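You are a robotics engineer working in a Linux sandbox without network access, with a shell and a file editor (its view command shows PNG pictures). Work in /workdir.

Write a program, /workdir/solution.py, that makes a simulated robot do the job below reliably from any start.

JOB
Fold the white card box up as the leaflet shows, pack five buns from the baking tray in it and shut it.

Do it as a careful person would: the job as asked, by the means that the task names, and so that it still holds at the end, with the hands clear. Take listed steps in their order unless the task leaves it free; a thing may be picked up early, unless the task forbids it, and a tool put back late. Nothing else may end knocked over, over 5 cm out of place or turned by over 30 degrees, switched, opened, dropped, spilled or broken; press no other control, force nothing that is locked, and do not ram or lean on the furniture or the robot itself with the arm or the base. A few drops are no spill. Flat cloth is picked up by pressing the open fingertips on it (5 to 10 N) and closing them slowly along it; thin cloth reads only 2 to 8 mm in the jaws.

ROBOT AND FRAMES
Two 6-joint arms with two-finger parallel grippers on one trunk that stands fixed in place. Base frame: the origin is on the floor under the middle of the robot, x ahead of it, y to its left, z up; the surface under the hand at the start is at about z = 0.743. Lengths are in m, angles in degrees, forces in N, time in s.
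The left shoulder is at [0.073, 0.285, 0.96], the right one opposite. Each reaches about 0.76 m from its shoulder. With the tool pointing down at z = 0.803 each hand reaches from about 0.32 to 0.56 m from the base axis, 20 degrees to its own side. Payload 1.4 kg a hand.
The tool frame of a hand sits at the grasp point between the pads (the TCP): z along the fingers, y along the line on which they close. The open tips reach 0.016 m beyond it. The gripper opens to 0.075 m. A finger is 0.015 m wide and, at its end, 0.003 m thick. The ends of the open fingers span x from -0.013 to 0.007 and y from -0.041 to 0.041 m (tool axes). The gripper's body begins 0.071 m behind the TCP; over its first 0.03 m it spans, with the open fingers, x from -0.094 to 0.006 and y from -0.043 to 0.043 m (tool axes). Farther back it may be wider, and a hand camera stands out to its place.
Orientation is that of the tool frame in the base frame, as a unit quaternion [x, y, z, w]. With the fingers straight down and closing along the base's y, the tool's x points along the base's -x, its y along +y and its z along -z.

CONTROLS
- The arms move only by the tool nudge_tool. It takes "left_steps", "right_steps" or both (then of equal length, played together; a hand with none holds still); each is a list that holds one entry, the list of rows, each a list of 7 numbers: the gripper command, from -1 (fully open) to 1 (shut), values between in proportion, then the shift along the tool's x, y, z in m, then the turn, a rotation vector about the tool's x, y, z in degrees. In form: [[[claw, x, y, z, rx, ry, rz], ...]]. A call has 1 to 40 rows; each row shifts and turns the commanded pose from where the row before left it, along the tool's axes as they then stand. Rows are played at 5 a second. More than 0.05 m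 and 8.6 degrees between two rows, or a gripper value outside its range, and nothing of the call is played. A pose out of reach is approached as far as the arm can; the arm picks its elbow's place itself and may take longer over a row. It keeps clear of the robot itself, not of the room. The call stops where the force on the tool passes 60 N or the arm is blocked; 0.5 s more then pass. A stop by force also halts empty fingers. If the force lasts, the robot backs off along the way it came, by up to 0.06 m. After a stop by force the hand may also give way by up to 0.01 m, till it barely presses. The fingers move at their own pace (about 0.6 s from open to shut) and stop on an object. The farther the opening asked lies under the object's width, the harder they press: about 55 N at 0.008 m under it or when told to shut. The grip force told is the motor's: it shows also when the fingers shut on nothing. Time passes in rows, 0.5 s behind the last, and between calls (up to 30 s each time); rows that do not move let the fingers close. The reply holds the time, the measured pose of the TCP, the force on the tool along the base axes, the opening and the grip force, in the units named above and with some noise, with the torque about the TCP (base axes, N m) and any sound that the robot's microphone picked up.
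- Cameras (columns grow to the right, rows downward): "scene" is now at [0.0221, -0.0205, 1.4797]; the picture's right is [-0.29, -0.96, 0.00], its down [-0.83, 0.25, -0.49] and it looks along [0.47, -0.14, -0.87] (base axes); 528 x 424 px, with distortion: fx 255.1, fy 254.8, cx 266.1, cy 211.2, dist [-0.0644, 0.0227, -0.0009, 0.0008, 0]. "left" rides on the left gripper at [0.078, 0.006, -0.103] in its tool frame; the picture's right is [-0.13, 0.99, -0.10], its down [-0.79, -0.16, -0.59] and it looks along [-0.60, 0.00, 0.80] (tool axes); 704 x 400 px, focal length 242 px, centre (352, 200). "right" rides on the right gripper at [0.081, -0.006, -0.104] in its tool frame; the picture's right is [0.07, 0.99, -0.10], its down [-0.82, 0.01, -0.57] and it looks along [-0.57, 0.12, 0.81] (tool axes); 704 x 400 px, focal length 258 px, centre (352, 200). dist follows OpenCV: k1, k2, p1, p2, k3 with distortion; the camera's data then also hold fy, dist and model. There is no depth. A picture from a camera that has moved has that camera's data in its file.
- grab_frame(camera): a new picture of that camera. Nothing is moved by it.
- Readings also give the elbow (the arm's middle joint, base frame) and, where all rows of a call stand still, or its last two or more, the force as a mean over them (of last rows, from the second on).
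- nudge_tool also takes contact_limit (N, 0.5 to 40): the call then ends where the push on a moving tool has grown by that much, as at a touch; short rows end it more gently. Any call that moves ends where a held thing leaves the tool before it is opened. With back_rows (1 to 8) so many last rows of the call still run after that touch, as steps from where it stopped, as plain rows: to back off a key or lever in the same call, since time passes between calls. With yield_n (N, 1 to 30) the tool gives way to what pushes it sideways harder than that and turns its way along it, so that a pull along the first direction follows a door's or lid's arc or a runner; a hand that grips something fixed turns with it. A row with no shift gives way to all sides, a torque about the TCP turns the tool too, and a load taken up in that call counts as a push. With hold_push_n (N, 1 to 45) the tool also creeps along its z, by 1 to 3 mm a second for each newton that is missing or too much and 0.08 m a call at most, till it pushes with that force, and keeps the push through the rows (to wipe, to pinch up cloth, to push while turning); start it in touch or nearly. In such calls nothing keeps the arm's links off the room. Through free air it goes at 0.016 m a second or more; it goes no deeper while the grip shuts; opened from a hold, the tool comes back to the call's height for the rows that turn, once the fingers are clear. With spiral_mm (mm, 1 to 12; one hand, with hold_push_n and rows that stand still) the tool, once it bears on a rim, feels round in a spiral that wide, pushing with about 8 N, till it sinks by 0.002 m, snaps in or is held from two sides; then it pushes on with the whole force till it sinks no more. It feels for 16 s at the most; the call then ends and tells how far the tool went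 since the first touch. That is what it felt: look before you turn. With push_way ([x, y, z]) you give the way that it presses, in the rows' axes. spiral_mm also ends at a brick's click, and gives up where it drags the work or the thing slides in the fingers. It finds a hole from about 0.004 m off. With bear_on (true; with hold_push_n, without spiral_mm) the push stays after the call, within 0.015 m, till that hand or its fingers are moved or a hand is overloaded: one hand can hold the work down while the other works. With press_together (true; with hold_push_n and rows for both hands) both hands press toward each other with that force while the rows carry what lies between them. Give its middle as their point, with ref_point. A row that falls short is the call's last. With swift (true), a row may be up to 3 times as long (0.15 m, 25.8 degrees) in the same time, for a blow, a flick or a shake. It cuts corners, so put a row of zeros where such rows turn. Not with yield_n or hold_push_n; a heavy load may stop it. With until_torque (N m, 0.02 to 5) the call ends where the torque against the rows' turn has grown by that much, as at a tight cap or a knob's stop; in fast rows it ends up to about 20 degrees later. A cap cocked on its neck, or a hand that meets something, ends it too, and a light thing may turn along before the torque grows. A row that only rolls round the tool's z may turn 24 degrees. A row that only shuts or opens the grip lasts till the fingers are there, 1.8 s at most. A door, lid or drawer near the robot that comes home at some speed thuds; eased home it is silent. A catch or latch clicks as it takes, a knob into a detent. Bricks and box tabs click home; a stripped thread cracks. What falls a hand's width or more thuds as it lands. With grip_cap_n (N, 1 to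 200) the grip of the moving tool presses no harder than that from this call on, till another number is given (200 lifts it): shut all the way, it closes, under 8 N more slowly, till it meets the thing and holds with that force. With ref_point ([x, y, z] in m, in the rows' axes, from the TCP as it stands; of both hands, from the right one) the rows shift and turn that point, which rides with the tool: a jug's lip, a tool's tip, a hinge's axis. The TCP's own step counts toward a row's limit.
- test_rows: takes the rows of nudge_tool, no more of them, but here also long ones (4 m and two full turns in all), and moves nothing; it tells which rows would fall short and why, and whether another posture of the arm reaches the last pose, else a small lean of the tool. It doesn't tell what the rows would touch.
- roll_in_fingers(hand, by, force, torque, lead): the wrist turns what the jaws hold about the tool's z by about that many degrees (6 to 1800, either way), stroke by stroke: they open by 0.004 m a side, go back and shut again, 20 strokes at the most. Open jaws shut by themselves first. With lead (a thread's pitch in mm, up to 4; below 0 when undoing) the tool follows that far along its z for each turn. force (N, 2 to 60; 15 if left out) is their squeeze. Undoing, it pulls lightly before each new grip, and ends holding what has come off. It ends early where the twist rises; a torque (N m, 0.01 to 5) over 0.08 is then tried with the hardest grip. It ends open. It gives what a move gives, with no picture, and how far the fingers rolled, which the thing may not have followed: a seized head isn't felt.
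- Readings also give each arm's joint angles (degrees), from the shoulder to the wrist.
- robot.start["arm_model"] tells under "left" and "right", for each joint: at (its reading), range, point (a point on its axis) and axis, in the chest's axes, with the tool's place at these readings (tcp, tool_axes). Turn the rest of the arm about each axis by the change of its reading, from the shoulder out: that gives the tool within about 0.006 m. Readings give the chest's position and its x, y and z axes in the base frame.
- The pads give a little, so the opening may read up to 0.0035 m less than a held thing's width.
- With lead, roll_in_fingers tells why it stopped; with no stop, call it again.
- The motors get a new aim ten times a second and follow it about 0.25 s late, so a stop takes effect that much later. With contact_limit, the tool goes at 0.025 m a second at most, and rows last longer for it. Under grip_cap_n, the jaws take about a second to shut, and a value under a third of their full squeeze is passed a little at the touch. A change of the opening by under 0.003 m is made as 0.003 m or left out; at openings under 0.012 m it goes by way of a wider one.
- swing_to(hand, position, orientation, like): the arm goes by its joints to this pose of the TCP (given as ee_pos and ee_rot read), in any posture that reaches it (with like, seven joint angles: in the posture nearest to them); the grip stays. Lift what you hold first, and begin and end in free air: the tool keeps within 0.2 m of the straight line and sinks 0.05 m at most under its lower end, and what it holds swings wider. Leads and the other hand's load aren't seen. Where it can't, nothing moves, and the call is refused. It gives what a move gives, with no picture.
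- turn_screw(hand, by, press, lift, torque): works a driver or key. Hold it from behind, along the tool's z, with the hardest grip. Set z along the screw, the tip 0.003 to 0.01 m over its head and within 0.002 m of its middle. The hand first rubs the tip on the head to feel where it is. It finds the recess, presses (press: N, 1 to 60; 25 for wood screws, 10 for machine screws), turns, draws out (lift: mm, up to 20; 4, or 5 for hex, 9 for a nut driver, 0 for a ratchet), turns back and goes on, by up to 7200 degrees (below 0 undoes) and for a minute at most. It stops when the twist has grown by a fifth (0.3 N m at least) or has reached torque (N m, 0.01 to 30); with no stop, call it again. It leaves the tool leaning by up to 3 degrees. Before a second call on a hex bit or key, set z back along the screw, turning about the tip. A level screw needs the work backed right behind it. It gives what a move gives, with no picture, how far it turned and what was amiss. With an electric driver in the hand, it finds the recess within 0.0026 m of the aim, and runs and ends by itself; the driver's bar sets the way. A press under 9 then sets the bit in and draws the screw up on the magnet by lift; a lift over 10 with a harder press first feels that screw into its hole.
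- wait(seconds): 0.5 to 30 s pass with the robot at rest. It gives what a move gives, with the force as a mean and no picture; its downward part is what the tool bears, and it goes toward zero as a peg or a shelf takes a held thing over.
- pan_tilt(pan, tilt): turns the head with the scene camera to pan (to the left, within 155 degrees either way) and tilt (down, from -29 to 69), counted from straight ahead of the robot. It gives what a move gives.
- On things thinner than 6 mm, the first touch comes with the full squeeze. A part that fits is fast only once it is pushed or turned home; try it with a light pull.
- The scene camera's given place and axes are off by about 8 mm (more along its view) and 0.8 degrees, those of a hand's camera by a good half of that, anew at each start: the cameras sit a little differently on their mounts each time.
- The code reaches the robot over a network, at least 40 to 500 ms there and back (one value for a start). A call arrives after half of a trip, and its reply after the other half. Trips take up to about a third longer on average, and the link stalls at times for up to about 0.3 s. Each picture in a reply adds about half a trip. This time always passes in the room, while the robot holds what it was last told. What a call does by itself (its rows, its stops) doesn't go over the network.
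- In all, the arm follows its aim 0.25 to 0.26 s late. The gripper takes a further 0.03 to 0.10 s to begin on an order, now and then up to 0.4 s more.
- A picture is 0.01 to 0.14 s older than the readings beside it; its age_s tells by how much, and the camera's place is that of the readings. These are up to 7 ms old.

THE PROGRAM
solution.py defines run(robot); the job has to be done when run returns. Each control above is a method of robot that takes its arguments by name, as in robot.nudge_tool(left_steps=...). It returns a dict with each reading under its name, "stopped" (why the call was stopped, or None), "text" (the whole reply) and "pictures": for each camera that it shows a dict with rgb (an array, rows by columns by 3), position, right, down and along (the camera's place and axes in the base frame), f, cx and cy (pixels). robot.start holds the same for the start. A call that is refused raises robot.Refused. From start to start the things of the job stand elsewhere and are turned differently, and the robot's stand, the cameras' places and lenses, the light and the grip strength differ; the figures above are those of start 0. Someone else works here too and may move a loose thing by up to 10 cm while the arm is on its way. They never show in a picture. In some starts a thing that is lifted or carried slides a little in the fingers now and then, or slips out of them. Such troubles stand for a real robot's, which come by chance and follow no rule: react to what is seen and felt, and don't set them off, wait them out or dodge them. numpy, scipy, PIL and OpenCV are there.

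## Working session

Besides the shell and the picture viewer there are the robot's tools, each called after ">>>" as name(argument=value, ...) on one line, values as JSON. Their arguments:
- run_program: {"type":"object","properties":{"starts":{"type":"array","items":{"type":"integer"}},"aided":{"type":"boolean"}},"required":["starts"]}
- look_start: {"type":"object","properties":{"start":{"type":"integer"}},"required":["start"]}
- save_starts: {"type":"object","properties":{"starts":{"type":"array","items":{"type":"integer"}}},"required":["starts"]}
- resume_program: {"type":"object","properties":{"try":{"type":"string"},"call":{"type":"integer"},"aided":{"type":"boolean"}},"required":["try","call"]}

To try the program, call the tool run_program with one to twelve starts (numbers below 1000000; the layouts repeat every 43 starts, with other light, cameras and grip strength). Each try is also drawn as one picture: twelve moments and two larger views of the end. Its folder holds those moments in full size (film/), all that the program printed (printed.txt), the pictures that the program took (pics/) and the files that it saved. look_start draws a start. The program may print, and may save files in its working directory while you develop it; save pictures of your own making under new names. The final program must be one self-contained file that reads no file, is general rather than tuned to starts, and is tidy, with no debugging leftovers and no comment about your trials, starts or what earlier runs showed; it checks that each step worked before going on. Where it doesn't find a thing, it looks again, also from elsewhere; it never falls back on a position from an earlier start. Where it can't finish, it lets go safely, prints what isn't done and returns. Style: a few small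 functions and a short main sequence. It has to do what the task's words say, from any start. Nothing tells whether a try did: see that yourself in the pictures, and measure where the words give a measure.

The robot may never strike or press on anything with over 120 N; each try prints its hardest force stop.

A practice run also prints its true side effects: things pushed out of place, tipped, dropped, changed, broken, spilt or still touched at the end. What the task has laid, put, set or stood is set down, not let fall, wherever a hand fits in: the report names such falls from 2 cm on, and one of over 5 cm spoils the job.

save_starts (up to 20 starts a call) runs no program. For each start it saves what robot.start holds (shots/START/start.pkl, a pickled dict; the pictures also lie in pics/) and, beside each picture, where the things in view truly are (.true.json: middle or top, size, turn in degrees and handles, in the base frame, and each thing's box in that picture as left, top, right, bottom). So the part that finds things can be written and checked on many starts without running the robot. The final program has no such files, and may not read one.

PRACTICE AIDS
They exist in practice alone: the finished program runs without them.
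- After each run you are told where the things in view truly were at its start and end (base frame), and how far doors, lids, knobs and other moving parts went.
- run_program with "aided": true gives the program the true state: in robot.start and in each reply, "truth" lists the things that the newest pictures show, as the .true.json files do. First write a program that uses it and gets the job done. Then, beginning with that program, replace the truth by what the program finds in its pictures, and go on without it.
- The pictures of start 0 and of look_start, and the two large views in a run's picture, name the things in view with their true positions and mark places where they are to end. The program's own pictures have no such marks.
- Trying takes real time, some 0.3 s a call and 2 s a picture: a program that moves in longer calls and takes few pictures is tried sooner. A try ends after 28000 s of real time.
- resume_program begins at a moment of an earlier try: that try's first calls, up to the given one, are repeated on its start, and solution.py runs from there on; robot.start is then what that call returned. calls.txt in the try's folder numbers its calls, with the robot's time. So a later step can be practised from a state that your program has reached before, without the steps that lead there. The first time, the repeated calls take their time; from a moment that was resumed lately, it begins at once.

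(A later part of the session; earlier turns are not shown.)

```bash
cd /workdir && cat fold.py
```

```text
# ---------------------------------------------------------------- folding

LOCKED = dict.fromkeys(carried_by("front wall") + ["left side", "right side", "left front ear", "right front ear"], 89)


def park(arm):
    side = np.sign(arm.foot[Y, 3])
    arm.travel(shift(250, 500 * side, 960) @ turn(Z, 40 * side), TABLE + 135).to().go()
    arm.correct(0)


def leans(*angles, rolls=(0, 180)):
    """Turns of the hand about its closing line, either way round, that keep the camera high."""
    ways = [turn(Y, angle) @ turn(Z, roll) for angle in angles for roll in rolls]
    return [way for way in ways if way[Z, X] < sin(26)]


def stance(spot, tilt, width):
    """The hand with one tip planted on a spot, tilted about that tip."""
    return spot @ turn(X, tilt) @ shift(0, width / 2)


def lever(arm, box, name, along, way, goal, dip, squeeze, slant):
    """One stroke: plant a tip inside the crease, catch the panel's edge with the other finger and tilt."""
    start, flat, rim = box.angles[name], box.angles[name] < 8, 2 * (name == "front wall") * depth("wall top")
    inside = min((67 if flat else 64) - (depth(name) + rim) * cos(max(0, start - 5)), 32 if name == "inner wall" else depth(name) + 5)
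    shut = max(19, 2 + inside * sin(goal) / sin(goal - 32), inside * cos(32) + depth(name) * cos(goal - 32))
    bite = [(-dip, 20, 11), (0, 12, 15), *[(tilt, 5, squeeze) for tilt in (3, 7, 11, 17)], (24, 5, 15), (32, 5, 11)]
    bend = [(0, 35, 8), (14, 8, 8), (24, 7, 8), (32, 7, 8)] if start < 30 else [(tilt, 22, 8) for tilt in (0, 14, 24, 32, 32)]

    def hand(tilt, width):
        return stance(box.crease(name) @ shift(along, -inside, 1.5), tilt, width) @ way

    def move(tilt, width, claw, press=49 if flat else 33, inward=slant, rows=3):
        push = box.crease(name)[:3, :3] @ [0, -inward * press, -press]
        return arm.to(hand(tilt, width), claw, push, (0, -way[Y, Y] * width / 2, 0), rows=rows)

    tilt = -dip * flat
    approach(arm, box, shift(*box.crease(name)[:3, :3] @ [0, rim, 25]) @ hand(tilt, OPEN))
    box.expect(name, 15 * flat)
    arm.to(shift(z=10) @ hand(tilt, OPEN)).to(hand(tilt, OPEN), step=4)
    move(tilt, OPEN, OPEN, 36, 0).go()
    for tilt, closing, grip in bite if flat else bend:
        move(tilt, min(67, arm.opening()), max(shut, arm.opening() - closing)).go(grip)
        width = arm.opening()
        if norm((arm.pose() - arm.aim)[:2, 3]) > 30:
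            arm.fail("skidded")
        if not flat:
            peak = tilt + math.degrees(math.acos(np.clip((width - inside * cos(tilt)) / (depth(name) + rim), -0.35, 1)))
            box.expect(name, 0.83 * peak - 31)
    move(tilt, width, arm.width, rows=8)
    for part in (0.25, 0.5, 0.75, 1):
        opened = width + (OPEN - width) * min(1, 1.5 * part)
        move(tilt * (1 - 0.8 * part), opened, opened, 22, 0, 1)
    arm.to().go(grip)


def crease(arm, box, name, along, goal, enough):
    """Lever a panel up toward `goal` degrees, stroke by stroke, till it springs back no further than about `enough`.
    The push is slanted more against an edge that slips off the finger, and less where the box skids."""
    station, slant = box.pose, 0.09
    for dip, squeeze in ((2.5, 16), (2, 24), (3.5, 13), (1.5, 30), (3, 20)) * 4:
        if box.angles[name] > enough:
            return
        enough -= 2 * (box.angles[name] > enough - 12)
        if not box.is_at(station, 35):
            slide(arm, box, station)
        before, spot = box.pose, box.crease(name) @ shift(along, -25, 1.5)
        poses = [stance(spot, -5, OPEN), stance(spot, 0, OPEN) @ shift(z=80), stance(spot, 32, OPEN), stance(spot, 32, 20)]
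        way = arm.handiest(poses, [way @ turn(Y, -5) @ shift(-15) for way in leans(0, 10, -10, 20, -20)], 4)
        with suppress(Failed):
            lever(arm, box, name, along, way, goal, dip, squeeze, slant)
        arm.to(width=OPEN, rows=2).to(shift(z=15) @ arm.aim).to().go()
        arm.correct(0)
        look(arm.to(arm.over(shift(z=70) @ stance(spot, 0, OPEN) @ way, 0)), box)
        slant = min(slant + (0.05 if box.is_at(before, 20) else -0.06), 0.3 if box.angles[name] < 8 else 0.1)
    raise Failed(f"the {name} would not fold")


def draw(arm, box, goal):
    """Feel down for the flat box and draw it to the goal under the fingertips."""
    arm.travel(shift(z=-65) @ arm.over(shift(*carry(box.pose, [0, 50, 80])), 0), box.level(80), 0).go(30)
    for _ in range(4):
        arm.to(shift(z=arm.pose()[Z, 3] - arm.aim[Z, 3] - 5) @ arm.aim, push=(0, 0, -10), step=4).go(30)
    way = (goal - box.pose)[:2, 3]
    arm.to(arm.over(shift(*way) @ arm.aim, 0), push=(*5 * unit(way), -12), step=10).to(shift(z=20) @ arm.aim).go(30)
    box.pose = shift(*way) @ box.pose


def drag(arm, box, goal, sides):
    """Take the box by one of these raised sides and drag it to the goal."""
    holds = [inv(box.pose) @ box.panel(name) @ shift(along, 32) @ turn(X, upright * (90 - box.angles[name]) - 90) @ way
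             for upright in (0.5, 1.2) for way in leans(0, 15, -15) for along in (0, 45, -45) for name in sides]
    hold = arm.handiest([box.pose, goal, shift(z=50) @ box.pose, shift(z=50) @ goal], holds)
    arm.travel(box.pose @ hold, box.level(80), 30).to(width=0, rows=4).go(30)
    for part in np.linspace(0, 1, 5):
        arm.to(box.pose @ untwist(twist(inv(box.pose) @ goal) * part) @ shift(z=1) @ hold, step=15)
    arm.to().to(width=30, rows=3).to(arm.aim @ shift(z=25)).to(arm.over(arm.aim @ shift(z=20), 0)).to(width=OPEN, rows=2).go(30)
    box.pose = goal


def slide(arm, box, goal):
    if box.is_at(goal, 15):
        return
    sides = [name for name in ("left side", "right side") if box.angles[name] > 50]
    if sides:
        drag(arm, box, goal, sides)
    else:
        draw(arm, box, goal)
    look(arm, box)
    if not box.is_at(goal, 30):
        raise Failed("the box did not come along")


def pin(arm, box, spots, press=15):
    """Hold the box down with both tips, at the first of these spots that comes easily."""
    spot = box.pose @ arm.handiest([box.pose, shift(z=70) @ box.pose], spots)
    arm.travel(shift(z=14) @ spot, box.level(70), 0).to(spot, step=4).to(push=(0, 0, -press)).go(30)


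def fold_ear(arm, box, name, peak, enough=68):
    """Take an ear by its faces and roll it in about its crease, well past square."""
    side, up = PANELS[name][0], np.sign(PANELS[name][2][1][0])

    def hold(angle, stand=87):
        posed = Box(box.pose)
        posed.angles.update({side: stand, name: angle})
        return posed.panel(name) @ shift(33 * up, 40) @ turn(Y, 90 * up)

    def farthest(way):
        return next((angle - 5 for angle in range(int(start), peak, 5) if arm.ease([hold(angle) @ way]) < 2), peak)

    for _ in range(5):
        if box.angles[name] > enough:
            return
        start, stand = box.angles[name], box.angles[side]
        way = max(turn(Z, 90), turn(Z, -90), key=farthest)
        end = farthest(way)
        arm.travel(shift(*box.pose[:3, Y] * 150 * ("front" in name) + (0, 0, 60)) @ hold(start, stand) @ way, box.level(90), 34)
        arm.travel(hold(start, stand) @ way, box.level(75), 34).to(width=0, rows=5).go(40)
        box.expect(name, 0.6 * end)
        for angle in [*np.linspace(start, end, 20), *[end] * 18, *np.linspace(end, 0.6 * end, 8)]:
            arm.to(hold(angle) @ way)
        arm.to().to(width=25, rows=3).to(shift(z=40) @ arm.aim).go(40)
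        look(arm, box)
    raise Failed(f"the {name} would not fold")


def roll_front(arm, box):
    """Raise the front wall with the outer finger and turn the inner wall down over the ears with the other.
    Then squeeze the two together, ease the grip, and press the tabs home with the body of the hand."""
    def hand(y, z, tilt, width, lean=22):
        return stance(box.pose @ shift(55, y - 96.5, z), tilt, width) @ turn(Y, -lean) @ turn(Z, 180)

    sweep = [(-57 * cos(a) + 20 * cos(max(a, 55)) - 2, 57 * sin(a) - 20 * sin(max(a, 55)), max(35, a - 40), OPEN) for a in np.linspace(box.angles["front wall"] - 3, 86, 6)]
    sweep += [(3, 37, 46, OPEN), (3, 37, 46, OPEN), (-3, 38, 46, 58), (-4, 38, 42, 45), (-5, 38, 26, 39), (-5, 42, 8, 34)]
    sweep += [(-5, z, 0, 32) for z in (42, 39, 36, 32, 28, 25)] + [(-5, 20, 0, 28)]
    presses = [(22, 20, 40), (15, 24, 40)] + [(0, 14, 45), (0, 44, 45), (0, 14, 3), (0, 44, 3), (13, 27, 30), (0, 8, 7), (0, 44, 7), (13, 27, 7)] * 7
    approach(arm, box, hand(*sweep[0]) @ shift(0, 10, 55), 110)
    arm.to(hand(*sweep[0]) @ shift(0, 8)).go()
    for step in sweep:
        with suppress(Failed):
            arm.to(hand(*step), step[3], arm.needed_push(20 if step[2] else 27), rows=3).go(40)
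    for width, press, grip in itertools.takewhile(lambda _: not arm.clicked, presses):
        with suppress(Failed):
            arm.to(hand(-2, 12, 0, max(width - 3, 10), 27), width, (0, 0, -press), (94, 0, 87), rows=5).go(grip)
    box.angles.update(LOCKED if arm.clicked else {"front wall": 53, "wall top": 30, "inner wall": 72})
    arm.to().to(width=36, rows=3).go(8)
    arm.to(shift(z=70) @ arm.aim).to(shift(y=-70) @ arm.aim).go(8)


def lid_at(box, angle):
    """The lid's frame when the back wall and the lid are folded by `angle` together."""
    return box.crease("back wall") @ turn(X, min(angle, 90)) @ shift(0, depth("back wall")) @ turn(X, max(0, angle - 90))


def raise_back(arm, box, peak=94):
    """Lift the lid by its flap, so that the back wall's crease gives."""
    def hold(angle):
        return lid_at(box, angle) @ shift(0, depth("lid")) @ turn(X, box.angles["lid flap"] - angle / 10) @ shift(0, 20) @ turn(X, -90)

    start, ways = box.angles["back wall"], [shift(along) @ turn(Y, -lean) for along in (0, -40) for lean in (15, 25, 35, 45)]
    way = arm.handiest([shift(z=40) @ hold(start) @ shift(z=35), hold(start), hold(peak)], ways, 4)
    arm.travel(hold(start) @ shift(z=35) @ way, box.level(80 + 4 * start), 26).to(hold(start) @ way, step=10).to(width=0, rows=5).go(30)
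    box.expect("back wall", 32)
    for angle in [*np.linspace(start, peak, 9)[1:], peak, peak, *np.linspace(peak, 52, 4)]:
        arm.to(hold(angle) @ way, push=arm.needed_push(6), rows=3).go(30)
    arm.to().to(width=26, rows=3).to(hold(angle) @ shift(z=40) @ way).to(width=OPEN, rows=2).go(30)


def behind_lid(box, angle):
    """The open hand with one tip on the lid's back; the other comes to lie behind the back wall."""
    spot = carry(inv(box.pose) @ lid_at(box, angle), [0, np.interp(angle, (25, 70, 85, 95, 110, 140), (175, 162, 162, 95, 95, 68)), np.interp(angle, (25, 70), (-17, -2))])
    return stance(box.pose @ shift(*spot), np.interp(angle, (25, 85, 135, 162, 180), (-20, -42, -42, -30, -20)), OPEN + 6) @ turn(Y, -25)


def swing_lid(arm, box, start, end, most=8, step=7):
    for angle in np.linspace(start, end, 2 + int(abs(end - start) / step))[1:]:
        arm.to(behind_lid(box, angle), OPEN, arm.needed_push(most), (0, -OPEN / 2, 0), rows=2).go()


def before_box(box, y, z, tilt=22):
    """The shut hand at the front wall, the back of its rear finger about upright."""
    return box.pose @ shift(0, y, z) @ turn(X, tilt) @ turn(Y, -10)


def shut(arm, helper, box):
    """The arm pushes the lid over while the helper backs the box. Then the helper bends the flap down
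    by its edge and gives way, as the arm presses the lid home."""
    helper.travel(before_box(box, -110, 38, 45), box.level(90), 0).to(before_box(box, -98, 38, 45)).go(30)
    arm.travel(behind_lid(box, 22) @ shift(0, 25), box.level(200)).go(30)
    swing_lid(arm, box, 22, 158)
    helper.to(before_box(box, -135, 55)).to(before_box(box, -132, 88)).go(30)
    for y, z in (-115, 86), (-109, 78), (-103, 73), (-94, 68), (-86, 66), (-79, 66), (-73, 66), (-73, 64):
        helper.to(before_box(box, y, z), push=helper.needed_push(5), rows=2).go(30)
    swing_lid(arm, box, 158, 174, 14, 4)
    helper.to(before_box(box, -95, 62), step=3).to(before_box(box, -135, 75)).go(30)
    swing_lid(arm, box, 174, 184, 20, 4)


def stays_down(box, pressed, free):
    """How well the print on the lid lies in the later view where it lay in the first, or a few degrees higher."""
    def print_at(view, angle):
        spots = carry(lid_at(box, angle), [(x, y, 0) for x in range(-81, 82, 3) for y in range(95, 180, 3)])
        return np.log(pick(view.soft, view.pixels(spots)[None])[0]) @ [1, -1, 0]

    return max(np.corrcoef(print_at(pressed, 180), print_at(free, angle))[0, 1] for angle in range(176, 181))


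def card_beside(box, before, after):
    """How much card has come to lie just outside a side, as where a wing has missed the box."""
    def seen(view, x):
        spots = view.pixels(carry(box.pose, [(x, y, 50) for y in range(-70, -10, 5)]))[None]
        return (pick(view.card, spots) * pick(view.clear, spots)).mean()

    return max(seen(after, x) - seen(before, x) for x in (-114, 114))
```

```bash
cd /workdir && cat buns.py && cat job.py && cat dev.py && cat mk.py
```

```text
# ---------------------------------------------------------------- the buns

SEATS = [(37, 55), (-37, 55), (0, 5), (37, -45), (-37, -45)]
GENTLE = 3.5  # N
PINK, CRUST = (1, -1.7, 0.7), (0.3, 0.3, -0.6)  # weights of red, green and blue


def beyond_walls(box, points):
    return abs(carry(inv(box.pose), points)[..., :2]).max(-1) - 91


def ring(image, radius):
    """For each pixel, the values on a circle round it, sorted."""
    return np.sort([np.roll(image, (round(radius * cos(a)), round(radius * sin(a))), (0, 1)) for a in range(0, 360, 18)], axis=0)


def find_buns(view, box, colour=PINK):
    """The middles of round patches of a bun's size that have more of a colour than what is around them; the clearest first."""
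    image, places = from_above(view, box.level(15), 2)
    tint = cv2.GaussianBlur(np.log(np.float32(image) + 20) @ np.float32(colour), (0, 0), 1)
    inside, around = ring(tint, 8.5), ring(tint, 16.5)
    scores = cv2.GaussianBlur(inside[2] - np.where(beyond_walls(box, places) < -18, around[4], around[13]), (0, 0), 2)
    scores *= (norm(places - view.camera()[:3, 3], axis=2) < (330 if view.arm else 1100)) & (places[..., Y] < box.pose[Y, 3] + 170)
    peaks = np.argwhere((scores == cv2.dilate(scores, np.ones((29, 29)))) & (scores > 0.07) & (inside[10] > 0.15))
    return [places[i, j] for i, j in sorted(peaks, key=lambda peak: -scores[tuple(peak)])][:len(SEATS)]


def all_buns(arm, box, table):
    """The buns that the head sees. If it misses any, the hand looks too; last come those that lie on their face."""
    head = table.view()
    locate(head, box, ["back wall"])
    buns = find_buns(head, box)
    if len(buns) < len(SEATS):
        spots = [arm.over(shift(430, y, box.level(130)) @ turn(Z, 30), 0) for y in (-300, -120, box.pose[Y, 3] - 60)]
        for found in [find_buns(view, box) for view in views_from(arm, spots)] + [find_buns(head, box, CRUST)]:
            buns += [bun for bun in found if all(norm(bun - other) > 40 for other in buns)]
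        park(arm)
    return buns[:len(SEATS)]


def bare_floor(view, hold):
    """How bare (0 to 1) the floor is beyond each finger: the tray is grey, unlike the buns and the table."""
    along = unit(np.cross(hold[:3, Y], (0, 0, 1)))
    spots = [[carry(hold, (0, side * y, 5)) + x * along for y in range(38, 63, 4) for x in (-11, 0, 11)] for side in (1, -1)]
    colours = pick(view.soft, np.array([view.pixels(some) for some in spots]))
    return np.percentile(colours.min(2) / (colours.max(2) + 1), (5, 25, 50), axis=1).mean(0)


def hand_on(arm, box, place, width, others, yaws, lean, rise, view=None):
    """The pose on a bun in this place that is within reach, keeps the fingers clear of the walls
    and the other buns, has bare floor to one side, and leans about as much as asked."""
    parts = [(x, side * (width / 2 + 3 + 0.36 * z), z) for side in (-1, 1) for z in (0, 20, 50) for x in (-9, 8 + 0.8 * z)]

    def pose(way):
        return shift(*place[:2], box.level(2)) @ turn(Z, way[0]) @ turn(Y, -way[1])

    def worth(way):
        fingers = carry(pose(way), parts)
        gaps = [6, (np.sign(beyond_walls(box, place)) * beyond_walls(box, fingers)).min(), *(norm(fingers - bun, axis=1).min() - 27 for bun in others)]
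        reach = min(3, arm.ease([pose(way) @ shift(0, -24), pose(way) @ shift(0, 24), shift(z=rise) @ pose(way)]), arm.room(pose(way)) / 8)
        return min(gaps) + 4 * reach + floor[way[0]] - abs(way[1] - lean) / 6 - abs(arm.joints(pose(way))[5]) / 60

    floor = {yaw: 40 * bare_floor(view, pose((yaw, 0))).max() if view else 0 for yaw in yaws}
    return pose(max(itertools.product(yaws, range(0, 45, 4)), key=worth))


def take_bun(arm, box, bun, lean):
    """Ease the bun that is nearest to this place off the tray's rim, and close the fingers gently on its base."""
    others, view = [], None
    for count in range(5):
        hold = hand_on(arm, box, bun, 76, others, range(-180, 180, 10), lean, 76, view)
        arm.travel(arm.over(hold, box.level(68)), box.level(68 if count else 140)).to().go()
        view = glance(arm)
        buns = find_buns(view, box)
        if all(norm(other - bun) > 35 for other in buns):
            buns += [other for other in find_buns(view, box, CRUST) if norm(other - bun) < 35]
        buns.sort(key=lambda other: norm(other - bun))
        if not buns or norm(buns[0] - bun) > 120:
            raise Failed("a bun is not where it was")
        before, bun, others = bun, buns[0], buns[1:]
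        if count and norm(bun - before) < 6:
            break
    hold = shift(*(bun - before)[:2]) @ hold
    side = np.clip(8 * bare_floor(view, hold) @ (1, -1), -1, 1) * (beyond_walls(box, bun) > 0)
    side *= arm.room(hold @ shift(0, 24 * side)) > 0
    for aside, height in (0, 45), (0, 15), (24, 13), (12, 13), (12, 0):
        arm.to(shift(z=height) @ hold @ shift(0, aside * side), 70, step=7, rows=3)
    arm.to(rows=2).to(width=0, rows=13).go(GENTLE)
    return arm.aim


def move_bun(arm, box, bun, seat, seated):
    """Carry a bun to its seat, no higher than it needs. Set it back in its place if it creeps in the fingers or the way is barred."""
    hold = goal = take_bun(arm, box, bun, 4 if beyond_walls(box, bun) < 0 else 20)
    lean, heading, width, grip = math.degrees(math.asin(hold[Z, X])), twist(box.pose)[5], arm.opening(), max(1.5, arm.grip() / 2)
    down = hand_on(arm, box, carry(box.pose, [*seat, 15]), 62, seated, (heading + 90, heading - 90), lean, 66)
    down = inv(box.pose) @ shift(z=1 + 22 * abs(down[Z, X] - hold[Z, X])) @ down
    try:
        arm.to(shift(z=10) @ hold, step=4).to(rows=2).go(grip)
        if max(35, width - 2) < arm.opening() < 62:
            arm.to(shift(z=35) @ hold, step=9)
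            if beyond_walls(box, hold[:3, 3]) > 0:
                approach(arm, box, box.pose @ shift(0, -150 - seat[Y], 35) @ down, 37, 0, grip)
                arm.to(box.pose @ shift(0, -140 - seat[Y], 64) @ down, rows=2).to(shift(z=64) @ box.pose @ down).to()
            goal = box.pose @ down
            arm.to(shift(z=35) @ goal, step=15)
        arm.to(goal, step=7).to().go(grip)
    except Failed:
        if arm.opening() > 25 and arm.grip() > 0.9:
            arm.travel(shift(z=30) @ hold, box.level(66), 0).to(hold, step=7).go(grip)
    arm.to(width=max(55, arm.opening() + 10), rows=4).to(arm.aim @ shift(z=30), step=8).go(GENTLE)


# ---------------------------------------------------------------- the job

BENCH = 405, 275  # where the left hand reaches all the walls and ears


def fetch_the_blank(left, right, box, table):
    for draws_left in (3, 2, 1, 0):
        view = table.view()
        if find_blank(view, box) < 0.3:
            raise Failed("the flat box is not to be seen")
        table.chart(view, box)
        goal = table.station(box, *BENCH, twist(box.pose)[5], 0, 105)
        if box.is_at(goal, 25) or not draws_left:
            return
        draw(left, box, goal)
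        park(left)


def calibrate_the_left_arm(left, right, box, table):
    seen = box.pose
    spots = [shift(0, 70, 110) @ turn(Z, -90), shift(40, 20, 120) @ turn(Y, -20) @ turn(Z, 70), shift(-70, 120, 130) @ turn(Y, 15)]
    if calibrate(left, box, spots, 3) < 0.68:
        raise Failed("the views do not agree")
    move = shift(*(left.reading() - left.pose())[:3, 3])
    left.rebase(move)
    box.pose = move @ box.pose
    table.drift = box.pose @ inv(seen) @ table.drift


def raise_the_sides(left, right, box, table):
    sides = [("left side", 30, 405, 135), ("right side", -30, 378, 64)]
    crease(left, box, *sides[int(box.pose[X, 3] < 395)][:2], 152, 60)
    for name, along, x, footing in sides:
        slide(left, box, table.station(box, x, 275, -1, 3, footing))
        crease(left, box, name, along, 152, 82)


def calibrate_the_right_arm(left, right, box, table):
    known = box.pose
    left.travel(box.pose @ shift(0, 150, 130) @ turn(Z, -90), 0).go()
    spots = [shift(0, -170, 70) @ turn(Z, 80) @ turn(Y, -15), shift(-60, -130, 120) @ turn(X, 15) @ turn(Z, 20),
             shift(30, -160, 120) @ turn(X, 20) @ turn(Z, 140)]
    if calibrate(right, box, spots, 0) < 0.48:
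        raise Failed("the views do not agree")
    right.rebase(known @ inv(box.pose))
    box.pose = known


def fold_the_ears(left, right, box, table):
    slide(left, box, table.station(box, *BENCH, -1, 3, 64))
    for x, lean, names in (70, 3, ("left front ear", "left back ear")), (-35, 12, ("right back ear", "right front ear")):
        pin(right, box, [shift(x, -187, 1.5) @ turn(Y, -lean - more) @ turn(X, 36 + more / 2) for more in (0, 4, 8, 12, 16)], 20)
        look(left, box)
        for name in names:
            fold_ear(left, box, name, 145 if "front" in name else 152)
    park(right.to())


def crease_the_front(left, right, box, table):
    slide(left, box, table.station(box, *BENCH, -1, 3, 64))
    crease(left, box, "inner wall", 0, 165, 78)
    crease(left, box, "front wall", 0, 90, 24)


def lock_the_front(left, right, box, table):
    if not right.clicked:
        slide(left, box, table.station(box, 390, 195, -20, 6, 76, 610))
        pin(left, box, [shift(0, 10, 1.5) @ turn(X, -28) @ way for way in leans(0, 10, -10)], 30)
        roll_front(right, box)
        park(right)
        look(left.to(), box)
    if not right.clicked:
        raise Failed("the tabs did not click home")


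def fold_the_wings_and_the_flap(left, right, box, table):
    slide(left, box, table.station(box, 380, 140, 2, 3, 60))
    crease(left, box, "lid flap", 0, 96, 42)
    crease(left, box, "right lid wing", -100, 165, 89)
    slide(left, box, table.station(box, 430, 140, 0, 6, 135))
    crease(left, box, "left lid wing", 100, 165, 89)


def raise_the_back_wall(left, right, box, table):
    slide(left, box, table.station(box, 390, 130, -8, 3, 97, 590))
    left.travel(box.pose @ shift(0, 300, 100), box.level(100)).go()
    pin(right, box, [shift(0, -20, 1.5) @ turn(X, 30) @ way for way in leans(0, -10, -20)], 22)
    look(left, box)
    raise_back(left, box)
    right.to().go(30)
    park(right)
    park(left)
    if table.angle(box, "back wall") < 20:
        raise Failed("the back wall sank back")


def pack_the_buns(left, right, box, table):
    """The right hand brings the buns in, the nearest first; the left one passes the first two on to the back."""
    for _ in range(16):
        buns, seated = all_buns(right, box, table), []
        for seat in SEATS:
            place = carry(box.pose, [*seat, 15])
            buns.sort(key=lambda bun: norm(bun - (place if beyond_walls(box, bun) < 0 else right.foot[:3, 3])))
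            if not buns:
                raise Failed("a bun is not to be seen")
            if norm(buns[0] - place) > 13:
                break
            seated.append(buns.pop(0))
        else:
            return
        arm = left if carry(inv(box.pose), buns[0])[Y] > -90 else right
        move_bun(arm, box, buns[0], seat if arm is left else SEATS[max(2, len(seated))], seated)
        park(arm)
    raise Failed("the buns do not stay in their places")


def shut_the_lid(left, right, box, table):
    lookout = shift(0, -110, 100) @ turn(Z, 80) @ turn(Y, -15)
    approach(right, box, box.pose @ lookout, 100)
    before = right.view
    shut(left, right, box)
    pressed = table.view()
    park(left.to(behind_lid(box, 150), step=5).to(behind_lid(box, 95)).to(behind_lid(box, 50)))
    if stays_down(box, pressed, table.view()) < 0.6:
        box.angles.update({"back wall": 52, "lid": 55, "lid flap": 60})
        raise Failed("the lid sprang open")
    box.angles.update(dict.fromkeys(carried_by("back wall"), 90))
    approach(right, box, box.pose @ lookout, 100)
    park(right)
    if card_beside(box, before, right.view) > 0.5:
        print("Not done: a wing of the lid is outside the box.")


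STEPS = [fetch_the_blank, calibrate_the_left_arm, raise_the_sides, calibrate_the_right_arm, fold_the_ears, crease_the_front,
         lock_the_front, fold_the_wings_and_the_flap, raise_the_back_wall, pack_the_buns, shut_the_lid]


def let_go(left, right):
    for arm in right, left:
        arm.forget()
        with suppress(Failed):
            arm.to(width=min(OPEN, arm.opening() + 20), rows=5).go()
            arm.correct(0)
            arm.to(arm.over(arm.aim, arm.aim[Z, 3] + 50), step=10).go()
    for arm in right, left, right:
        with suppress(Failed):
            park(arm)


def attempt(step, left, right, box, table):
    """Do a step. If it fails, let go, see anew how the box lies, and try again."""
    for count in range(4):
        try:
            if count and step is not fetch_the_blank:
                match([table.view()], box, 40)
            if count and STEPS.index(step) in range(2, 9):
                left.travel(shift(*box.pose[:2, 3], box.level(120)) @ shift(-40, 40), box.level(190)).go()
                look(left, box)
            step(left, right, box, table)
            return True
        except (Failed, table.robot.Refused) as trouble:
            print(f"Trying to {step.__name__.replace('_', ' ')}: {trouble}.")
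            let_go(left, right)
    return False


def run(robot):
    left, right = Arm(robot, "left"), Arm(robot, "right")
    left.other, right.other = right, left
    box, table = Box(np.eye(4)), Table(robot)
    park(left)
    park(right)
    for done, step in enumerate(STEPS):
        if not attempt(step, left, right, box, table):
            print("Not done:", ", ".join(step.__name__.replace("_", " ") for step in STEPS[done:]))
            return


import pickle, base64, traceback, sys, zlib
np.set_printoptions(precision=1, suppress=True, linewidth=170)
RESUME, RESUMES = None, []
G = {}
SHORT = {"left side": "Ls", "right side": "Rs", "left front ear": "LF", "right front ear": "RF", "left back ear": "LB", "right back ear": "RB", "front wall": "fw", "wall top": "wt", "inner wall": "iw", "back wall": "bw", "lid": "lid", "left lid wing": "Lw", "right lid wing": "Rw", "lid flap": "fl"}
LONG = {v: k for k, v in SHORT.items()}
TRUE = {}


def note(*a):
    with open("notes.txt", "a") as f:
        print(*a, file=f)


def take_truth(r):
    for t in r.get("truth", []):
        if t["name"].startswith("white card box"):
            TRUE[t["name"][15:]] = t
    TRUE["buns"] = [np.multiply(1000, t["centre"]) for t in r.get("truth", []) if t["name"] == "bun"]
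    TRUE["now"] = {t["name"][15:] for t in r.get("truth", [])}


def true_box():
    c = np.array(TRUE[""]["centre"]) * 1000
    a = TRUE[""]["yaw"]
    piv = {"front wall": -90, "back wall": 90, "left side": 180, "right side": 0}
    ds = [np.angle(complex(*(np.array(TRUE[k]["pivot"]) * 1000 - c)[:2]) * np.exp(-1j * np.radians(a + v))) for k, v in piv.items() if k in TRUE["now"]]
    box = Box(shift(*c) @ turn(Z, a + np.degrees(np.mean(ds + [0]))))
    for k in SHORT:
        if k in TRUE:
            box.angles[k] = TRUE[k]["now"]
    return box


def truth_text():
    if "" not in TRUE:
        return ""
    t = TRUE[""]
    out = f"box {' '.join(str(round(v * 1000)) for v in t['centre'])} {t['yaw']:.0f}" + (f" tilt {t['tilt']}" if t["tilt"] else "")
    return out + "".join(f" {s}{'' if k in TRUE['now'] else '?'}{TRUE[k]['now']:.0f}" for k, s in SHORT.items() if k in TRUE and abs(TRUE[k]["now"]) > 1.5)


class Spy:
    def __init__(self, robot):
        self.real, self.start, self.Refused, self.log = robot, dict(robot.start), robot.Refused, []
        self.n0, self.told = 0, []
        if RESUME:
            self.start = dict(RESUME["start"], **robot.start)
            TRUE.update(RESUME["true"])
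            self.n0 = RESUME["n"]
        self.last = self.start
        take_truth(robot.start)

    def state(self):
        out = {k: {n: v for n, v in o.__dict__.items() if n not in ("robot", "queue", "reply", "view", "other")} for k, o in G.items()}
        return pickle.dumps(dict(out, n=self.n0 + len(self.log), true=TRUE, start={k: v for k, v in dict(self.start, **self.last).items() if k not in ("pictures", "truth")}))

    def __getattr__(self, name):
        def call(**kw):
            r = getattr(self.real, name)(**kw)
            if name == "test_rows":
                if "every row is in reach" not in r["text"]:
                    note("   TEST", r["text"][:260].replace("\n", " "))
                self.log.append(dict(self.last, call=name, pictures={}))
                self.log[-1]["state"] = self.state()
                return r
            take_truth(r) if "truth" in r else 0
            self.log.append(dict(r, call=name))
            words = [self.n0 + len(self.log), name[:4]]
            if "left_ee_pos" in r:
                self.last = r
            else:
                self.log[-1] = dict(self.last, **self.log[-1])
            for side in ("left", "right"):
                if side + "_steps" in kw and name == "nudge_tool" and side in G:
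                    a = G[side]
                    a.reply = r
                    B = G["box"].pose
                    p, g = inv(B) @ a.pose(), inv(B) @ a.aim
                    words[1:] = [f"{r['t']:.0f}s", side[0], np.round(p[:3, 3]).astype(int), "err", np.round(np.r_[(p - g)[:3, 3], twist(p @ inv(g))[3:]]).astype(int), f"w {a.opening():.1f}/{a.width:.0f}"] + ([f"F{np.round(r[side + '_force']).astype(int)} g{r[side + '_grasp_force']:.0f}"] if norm(r[side + "_force"]) > 6 else [])
            extra = [l for l in r.get("text", "").split("\n") if not l.startswith(("t:", "left_", "right_", "chest", "head", "left joints", "right joints"))]
            if name != "grab_frame":
                now = truth_text().split()
                note(*words, "|", *now[1:5] * (now[:5] != self.told[:5]), *[w for w in now[5:] if w not in self.told and "?" not in w], *extra)
                self.told = [w.replace("?", "") for w in now]
            self.log[-1]["state"] = self.state()
            return r
        return call

    def mark(self, text=""):
        if self.log:
            self.log[-1]["state"] = self.state()
        note("##", text, "call", self.n0 + len(self.log), truth_text())


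def run(robot):
    global RESUME
    if RESUMES:
        RESUME = min(RESUMES, key=lambda s: abs(s["start"]["t"] - robot.start["t"]))
    spy = Spy(robot)
    L, R = G["left"], G["right"] = Arm(spy, "left"), Arm(spy, "right")
    G["box"] = Box(np.eye(4))
    L.other, R.other = R, L
    table = Table(spy)
    try:
        if RESUME:
            for k in G:
                G[k].__dict__.update(RESUME[k])
            table.__dict__.update(RESUME["table"])
            for k in ("left", "right"):
                glance(G[k])
        else:
            park(L), park(R)
        main(L, R, G["box"], table)
    except SystemError:
        pass
    except Exception:
        print(traceback.format_exc()[-600:])
    finally:
        spy.grab_frame(camera="scene")
        robot.pan_tilt(pan=150, tilt=-25)
        pickle.dump(spy.log, open("log.pkl", "wb"))
        pickle.dump({k: v for k, v in table.__dict__.items() if k != "robot"}, open("table.pkl", "wb"))


FIRST, LAST, TROUBLES = 0, 99, []


def main(L, R, box, table):
    for k, step in list(enumerate(STEPS))[FIRST:LAST]:
        ok = attempt(step, L, R, box, table)
        L.robot.mark(f"{k} {step.__name__}")
        if not ok:
            return print("NOT DONE", k)


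def let_go(*arms, real=let_go):
    note("!! FAILED", sys.exc_info()[1], [f"{f.name}:{f.lineno}" for f in traceback.extract_tb(sys.exc_info()[2]) if f.name != "g"][1:])
    real(*arms)
    TROUBLES.append(1)
    if len(TROUBLES) > 2 or arms[0].reply["t"] > 3000:
        raise SystemError("enough")


def find_buns(view, box, *a, real=find_buns):
    buns = real(view, box, *a)
    note("    buns", *[np.round(carry(inv(box.pose), b)[:2]).astype(int) for b in buns], "true", *([np.round(carry(inv(true_box().pose), b)).astype(int) for b in TRUE.get("buns", [])] if "" in TRUE else []))
    return buns


def watched(f):
    def g(arm, box, *a, **k):
        r = f(arm, box, *a, **k)
        if "" in TRUE:
            t = true_box()
            e = twist(inv(t.pose) @ box.pose)
            note("   ", f.__name__, f"{r:.2f}", "pose err", e[[0, 1, 2, 5]], *[f"{SHORT[n]} {box.angles[n]:.0f}/{t.angles[n]:.0f}" for n in SHORT if abs(box.angles[n] - t.angles[n]) > 2.5], "off", arm.offsets - (arm.usual if f.__name__ != "calibrate" else 0))
        else:
            note("   ", f.__name__, f"{r:.2f}", twist(box.pose)[[0, 1, 2, 5]], *[f"{SHORT[n]}{box.angles[n]:.0f}" for n in SHORT if abs(box.angles[n]) > 2.5])
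        arm.robot.log[-1]["state"] = arm.robot.state()
        return r
    return g


look, calibrate, approach = watched(look), watched(calibrate), watched(approach)


def stays_down(*a, real=stays_down):
    r = real(*a)
    note("    stays_down", round(r, 2))
    return r


def take_bun(arm, box, *a, real=take_bun):
    r = real(arm, box, *a)
    note("    took", np.round(100 * bare_floor(arm.view, r)), f"lean {math.degrees(math.asin(r[2, 0])):.0f}")
    return r


def _fail(arm, why, real=Arm.fail):
    note("  ?? fail", arm.side, why, [f.name for f in traceback.extract_stack()][-5:-1])
    real(arm, why)


Arm.fail = _fail


def card_beside(*a, real=card_beside):
    r = real(*a)
    note("    card_beside", round(r, 2))
    return r
# mk.py [extra.py] [first:last] [RUN CALL]
import sys,pickle,base64,zlib
A=sys.argv[1:]
extra=[a for a in A if a.endswith('.py')];span=[a for a in A if ':' in a];rest=[a for a in A if a not in extra+span]
src=''.join(open(f).read() for f in ['core.py','see.py','fold.py','buns.py','job.py']+(['dev.py']+extra if A!=['final'] else []))
if span: src+='\nFIRST,LAST=%s,%s\n'%tuple(span[0].split(':'))
sts=[]
for r,c in zip(rest[::2],rest[1::2]):
    log=pickle.load(open(f'runs/{r}/log.pkl','rb'))
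    st=[s for s in (pickle.loads(l['state']) for l in log) if s['n']==int(c)][0]
    st['table']=pickle.load(open(f'runs/{r}/table.pkl','rb'));sts.append(st)
if sts: src+='\nRESUMES=pickle.loads(zlib.decompress(base64.b64decode(%r)))\n'%base64.b64encode(zlib.compress(pickle.dumps(sts)))
open('solution.py','w').write(src)
compile(src,'s','exec')
```

```bash
cd /workdir && ls runs | grep '^104' ; cat nt.sh; grep -n -B6 -A3 '?? fail' runs/104*46*/notes.txt | cut -c1-210 | head -60
```

```text
104_start45
104_start46
104_start48
104_start49
104_start52
104_start53
104_start55
104_start61
104_start63
104_start70
104_start71
104_start78
# nt.sh RUN a b [width]
awk -v a=$2 -v b=$3 '$1 ~ /^[0-9]+$/ {n=$1} n>=a && n<=b' runs/$1/notes.txt | grep -v 'w 7[45]\.[0-9]/75 |$' | sed 's/  */ /g; s/\[ /[/g; s/wt 89[^ ]* iw [^ ]*//; s/ off \[.*//; s/stops so far: [0-9]*//; s/; the commanded.*//' | cut -c1-${4:-190}
186-    look 0.88 pose err [ 0.7 -1.3  3.5 -0.3] off [ 0.  -0.  -0.   0.1 -0.3  0. ]
187-362 482s l [112  44  24] err [ 1 -1 -1  0  0  0] w 75.1/75 |
188-    approach 0.80 pose err [-0.2  0.4  3.5 -0.3] off [ 0.  -0.1 -0.   0.4 -0.1  0. ]
189-365 486s l [106  45  -7] err [-5  0 -6  0  1  0] w 75.1/75 F[-2  0 34] g0 |
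190-367 488s l [95 45 -8] err [-13   0  -7   0   3   0] w 64.9/55 F[17  0 45] g11 |
191-369 491s l [108  48   3] err [ 1  3  3  1 -1  0] w 61.2/53 | 376 273 737 -1 Rs5 stops so far: 1 stopped in row 3 (left hand): the arm was blocked (hand on something outside); the commanded pose is now the m
192:  ?? fail left was stopped on its way ['raise_the_sides', 'crease', 'lever', 'go']
193-371 493s l [97 48  7] err [-11   0 -11  -1   3   0] w 75.1/75 | 371 273 737 -1 Rs4 stops so far: 1
194-373 496s l [-17  40  94] err [-2 -2 -1 -1  0  0] w 75.1/75 | stops so far: 1
195-376 501s l [109 115  99] err [1 1 4 0 0 0] w 75.1/75 | stops so far: 1
196-    look 0.86 pose err [ 0.8 -1.   3.5 -0.2] off [ 0.  -0.  -0.   0.1 -0.3  0. ]
197-379 504s l [112  43  22] err [ 0 -2 -1  0  0  0] w 75.1/75 | stops so far: 1
198-    approach 0.83 pose err [-0.5 -0.5  3.5 -0.2] off [ 0.  -0.1 -0.   0.5 -0.1  0. ]
199-382 508s l [109  44  -6] err [-3 -1 -4  0  0  1] w 73.8/75 F[-9 -1 37] g0 | stops so far: 1
200-384 512s l [110  46   2] err [ 2  1  3  1 -1  0] w 54.7/54 F[ 1 -1  6] g2 | 370 273 737 -1 Rs5 stops so far: 2 stopped in row 6 (left hand): the arm was blocked (hand on something outside); the commanded po
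201:  ?? fail left was stopped on its way ['raise_the_sides', 'crease', 'lever', 'go']
202-386 514s l [98 45  6] err [-12  -1 -11  -1   3   0] w 74.8/75 | 367 273 737 -1 stops so far: 2
203-388 518s l [-15  40  94] err [ 0 -2 -1 -1  0  0] w 74.8/75 | stops so far: 2
204-391 522s l [106 117  98] err [0 3 3 0 0 0] w 74.8/75 | stops so far: 2
205-    look 0.85 pose err [ 0.6 -0.9  3.5 -0.3] off [ 0.  -0.1 -0.   0.1 -0.3  0. ]
206-394 526s l [110  43  20] err [-1 -2 -3  0  0  0] w 74.8/75 | stops so far: 2
207-    approach 0.83 pose err [-0.3  0.5  3.5 -0.3] off [ 0.  -0.1 -0.   0.5 -0.   0. ]
208-397 530s l [107  45  -7] err [-4  0 -5  0  0  1] w 74.1/75 F[-6 -2 34] g0 | stops so far: 2
209-399 533s l [110  47   2] err [ 2  2  3  1 -1  1] w 58.1/54 F[3 0 6] g5 | Rs6 stops so far: 3 stopped in row 6 (left hand): the arm was blocked (hand on something outside); the commanded pose is now the meas
210:  ?? fail left was stopped on its way ['raise_the_sides', 'crease', 'lever', 'go']
211-401 535s l [99 47  5] err [-11   0 -12  -1   3   0] w 74.8/75 | 364 273 737 -1 Rs5 stops so far: 3
212-403 539s l [-15  37  97] err [ 0 -4  2 -1  0  0] w 74.8/75 | 363 273 737 -1 stops so far: 3
213-406 543s l [104 118  97] err [-1  3  2  0  0  0] w 74.8/75 | stops so far: 3
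214-    look 0.86 pose err [ 1.4 -1.1  3.5 -0.3] off [ 0.  -0.  -0.   0.1 -0.3  0. ]
215-409 546s l [112  45  23] err [ 0  0 -1  0  0  0] w 74.8/75 | stops so far: 3
216-    approach 0.87 pose err [ 0.2 -0.1  3.5 -0.4] off [ 0.  -0.2 -0.1  0.5 -0.   0. ]
217-412 550s l [107  44  -7] err [-5 -1 -5  0  1  0] w 74.1/75 F[-4  0 36] g0 | stops so far: 3
218-414 553s l [109  45   2] err [2 0 3 1 0 0] w 57.8/54 | 362 273 737 -1 stops so far: 4 stopped in row 6 (left hand): the arm was blocked (hand on something outside); the commanded pose is now the measured on
219:  ?? fail left was stopped on its way ['raise_the_sides', 'crease', 'lever', 'go']
220-416 555s l [98 44  7] err [-11  -1 -10  -1   2   0] w 74.8/75 | 359 273 737 -2 stops so far: 4
221-418 559s l [-15  40  95] err [ 0 -1  0  0  1  0] w 74.8/75 | stops so far: 4
222-421 563s l [105 116  97] err [-1  1  2  0  0  0] w 74.8/75 | stops so far: 4
223-    look 0.87 pose err [ 0.8 -1.1  3.5  0. ] off [ 0.  -0.  -0.   0.1 -0.3  0. ]
224-424 567s l [112  43  22] err [ 0 -2 -1  0  0  0] w 74.8/75 | stops so far: 4
225-    approach 0.81 pose err [-0.5  0.2  3.5 -0.2] off [ 0.  -0.2 -0.1  0.4  0.   0. ]
226-427 571s l [109  44  -5] err [-3 -1 -3 -1  0  1] w 73.4/75 F[-10  -1  37] g0 | stops so far: 4
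227-429 574s l [111  46   2] err [ 4  1  4  0 -2  1] w 55.1/53 | stops so far: 5 stopped in row 6 (left hand): the arm was blocked (hand on something outside); the commanded pose is now the measured one
228:  ?? fail left was stopped on its way ['raise_the_sides', 'crease', 'lever', 'go']
229-431 576s l [99 48  6] err [-12   1 -10  -1   3   0] w 75.1/75 | 356 273 737 -2 stops so far: 5
230-433 580s l [-14  38  95] err [ 1 -2  0  0  0  0] w 75.1/75 | stops so far: 5
231-436 583s l [105 113  98] err [ 1 -1  3  0  0  0] w 75.1/75 | stops so far: 5
232-    look 0.86 pose err [ 0.7 -0.4  3.5 -0.2] off [ 0.  -0.1 -0.   0.1 -0.3  0. ]
233-439 587s l [110  44  23] err [-1 -1 -1  0  0  0] w 75.1/75 | stops so far: 5
234-    approach 0.82 pose err [-0.3  0.5  3.5 -0.3] off [ 0.  -0.1 -0.1  0.4 -0.2  0. ]
235-442 591s l [106  43  -6] err [-5 -2 -6  0  1  0] w 75.1/75 F[ 3  0 35] g0 | stops so far: 5
236-444 594s l [107  46   2] err [0 1 2 1 0 0] w 60.9/55 | 355 273 737 -2 stops so far: 6 stopped in row 6 (left hand): the arm was blocked (hand on something outside); the commanded pose is now the measured on
237:  ?? fail left was stopped on its way ['raise_the_sides', 'crease', 'lever', 'go']
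238-446 596s l [96 44  7] err [-11  -3 -10  -1   3   0] w 74.8/75 | 349 274 737 -2 stops so far: 6
239-448 600s l [-16  40  94] err [-1  0 -1  0  0  0] w 74.8/75 | stops so far: 6
240-451 604s l [106 116  97] err [-1  1  2  0  0  0] w 74.8/75 | stops so far: 6
241-    look 0.87 pose err [ 1.  -1.4  3.5 -0.1] off [ 0.  -0.1 -0.   0.1 -0.3  0. ]
242-454 608s l [112  43  23] err [ 1 -2  0  0  0  0] w 74.8/75 | stops so far: 6
243-    approach 0.83 pose err [ 0.1 -0.   3.5 -0.3] off [ 0.  -0.2 -0.1  0.5 -0.1  0. ]
244-457 612s l [108  45  -6] err [-3  0 -4  0  0  0] w 73.8/75 F[-9  0 38] g0 | stops so far: 6
245-459 615s l [109  48   1] err [ 2  3  3  1 -1  0] w 60.5/54 | stops so far: 7 stopped in row 6 (left hand): the arm was blocked (hand on something outside); the commanded pose is now the measured one
```

```bash
cd /workdir && grep -n -B8 -A3 '?? fail' runs/104*78*/notes.txt | cut -c1-210 | head -50
```

```text
101-194 222s l [113  39  22] err [ 1 -6 -2  0  0  0] w 74.9/75 |
102-    approach 0.84 pose err [ 4.  -2.3  1.8  0.6] LF 0/-6 LB 0/-6 off [-0.  -0.2 -0.1 -0.   0.4 -0. ]
103-197 225s l [106  46  -6] err [-5  1 -4 -1  1  0] w 73.7/75 F[-9 -2 37] g0 |
104-199 227s l [102  46  -7] err [-5  1 -6 -1  1  0] w 65.0/54 F[ 0 -1 48] g14 | 376 276 743 -2
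105-201 228s l [101  46  -5] err [-5  1 -5 -1  1  0] w 65.0/53 F[10  0 46] g14 | Rs3
106-203 229s l [101  46  -3] err [-6  1 -5  0  1  1] w 64.6/60 F[ 9 -1 46] g13 | Rs7
107-205 231s l [98 46 -2] err [-9  1 -6  0  2  1] w 64.2/60 F[ 8 -1 47] g11 | Rs13
108-207 233s l [108  49  10] err [ 2  4  4  1 -1  0] w 61.2/59 | 374 277 743 -2 Rs3 stops so far: 1 stopped in row 3 (left hand): the arm was blocked (hand on something outside); the commanded pose is now the m
109:  ?? fail left was stopped on its way ['raise_the_sides', 'crease', 'lever', 'go']
110-209 234s l [95 47 12] err [-13  -2 -13  -1   3   0] w 74.9/75 | 372 277 743 -2 stops so far: 1
111-211 237s l [-17  44  97] err [ 0  0  2  0 -1  0] w 74.9/75 | stops so far: 1
112-214 240s l [109 -24  96] err [1 2 1 0 0 0] w 74.9/75 | stops so far: 1
--
303-    look 0.78 pose err [ 0.4 -1.5  1.8  0.8] Rs 82/85 off [-0.   0.   0.   0.   0.2 -0. ]
304-578 690s l [ -13 -160   24] err [ 2 -3 -1  0  0  0] w 74.9/75 | stops so far: 1
305-    approach 0.82 pose err [ 0.8 -1.3  1.8  1. ] Rs 82/85 off [ 0.   0.   0.   0.1  0.4 -0. ]
306-581 694s l [ -22 -155   -4] err [-7  3 -5  0  1  0] w 74.9/75 F[ 2 -1 35] g0 | stops so far: 1
307-583 695s l [ -21 -146   -4] err [-6  8 -4  2  1  0] w 59.3/53 F[ 2 -4 30] g0 | stops so far: 1
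308-585 696s l [ -22 -134   -1] err [-7 16 -8  3  1  0] w 39.1/37 F[ 1 -2 28] g0 | wt5 iw89 stops so far: 1
309-587 698s l [ -22 -124   -1] err [-7 15 -9  3  1  0] w 21.3/19 F[ 0 -1 28] g6 | wt8 iw145 stops so far: 1
310-589 699s l [ -19 -134   12] err [-4 -4  6 -1  1  1] w 19.0/19 | 399 272 743 -2 LB86 wt4 iw121 stops so far: 1 stopped in row 3 (left hand): the held thing left the tool; the commanded pose is now the measur
311:  ?? fail left lost its hold ['crease_the_front', 'crease', 'lever', 'go']
312-591 700s l [ -18 -131   22] err [ 0  2 -5  1  0  0] w 74.9/75 | 400 284 743 -3 iw76 stops so far: 1
313-593 703s l [ -80 -162   84] err [ -4   4 -11   3   0   0] w 74.9/75 | 400 285 743 -3 stops so far: 1
314-596 706s l [ -14 -109   97] err [1 0 2 0 0 0] w 74.9/75 | stops so far: 1
315-    look 0.76 pose err [-0.1 -0.9  1.8  0.9] Rs 82/85 off [ 0.   0.   0.1  0.1  0.3 -0. ]
316-599 708s l [ -18 -157   23] err [-3  1 -2  0  0  0] w 74.9/75 | stops so far: 1
317-    approach 0.76 pose err [ 0.4 -2.2  1.8  1. ] Rs 82/85 off [-0.   0.   0.   0.2  0.3 -0. ]
318-602 712s l [ -19 -156   -5] err [-4  1 -5  0  1  0] w 74.9/75 F[ 2 -1 34] g0 | stops so far: 1
319-604 713s l [ -17 -145   -3] err [-2  9 -3  2  1  0] w 55.9/53 F[ 2 -4 31] g0 | stops so far: 1
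320-606 714s l [ -19 -133   -1] err [-4 15 -8  3  1  0] w 35.7/34 F[ 0 -2 29] g0 | wt4 iw94 stops so far: 1
321-608 716s l [ -18 -124   -1] err [-3 13 -9  3  1  0] w 20.5/19 F[-1 -3 30] g9 | wt8 iw144 stops so far: 1
322-610 717s l [ -16 -137   14] err [-1 -7  8 -3  2  1] w 19.4/19 | 399 284 743 -3 wt3 iw118 stops so far: 1 stopped in row 3 (left hand): the held thing left the tool; the commanded pose is now the measured on
323:  ?? fail left lost its hold ['crease_the_front', 'crease', 'lever', 'go']
324-612 719s l [ -17 -135   23] err [-1  2 -6  1  0 -1] w 74.9/75 | 399 296 743 -3 RB86 iw81 stops so far: 1
325-614 722s l [ -80 -160   82] err [ -4   5 -13   3   0   0] w 74.9/75 | 400 299 743 -3 stops so far: 1
326-617 724s l [ -13 -107   99] err [3 1 4 0 0 0] w 74.9/75 | stops so far: 1
327-    look 0.74 pose err [-0.1 -1.1  1.8  0.8] Rs 82/85 off [ 0.  -0.   0.   0.1  0.2 -0.1]
328-620 727s l [ -15 -145   23] err [ 0 -2 -1  0  0  0] w 74.9/75 | stops so far: 1
329-    approach 0.63 pose err [ 0.2 -2.8  1.8  1.1] Rs 82/85 off [-0.  -0.  -0.   0.1  0.  -0. ]
330-623 730s l [ -22 -128   -5] err [-7  1 -4 -1  2  0] w 74.9/75 F[ 0  2 36] g0 | stops so far: 1
331-625 731s l [ -22 -124   -6] err [-8  1 -5  0  2  0] w 72.6/55 F[ 2 -5 47] g4 | stops so far: 1
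332-627 733s l [ -22 -120   -5] err [-7  5 -5  1  1  0] w 63.1/61 F[ 3 -6 47] g14 | 400 298 743 -3 wt3 iw91 stops so far: 1
333-629 734s l [ -22 -119   -4] err [-7  4 -5  2  1  0] w 63.1/58 F[ 2 -6 45] g13 | fw4 iw93 stops so far: 1
334-631 735s l [ -22 -122    4] err [-7  2  0  3  1  0] w 60.4/58 | 397 302 743 -4 fw2 wt2 iw87 stops so far: 2, the hardest at 60 N stopped in row 3 (left hand): the force on the tool passed its limit at 60 N 
335:  ?? fail left was stopped on its way ['crease_the_front', 'crease', 'lever', 'go']
336-633 737s l [ -24 -121   12] err [-2  1 -7  0  0  0] w 74.9/75 | 398 304 743 -4 iw81 stops so far: 2, the hardest at 60 N
337-635 739s l [ -16 -104   96] err [0 3 1 0 0 0] w 74.9/75 | 400 310 743 -3 LF81 stops so far: 2, the hardest at 60 N
338-638 741s l [ -72 -193   96] err [-1  0  1  0  0  0] w 74.9/75 | stops so far: 2, the hardest at 60 N
--
```

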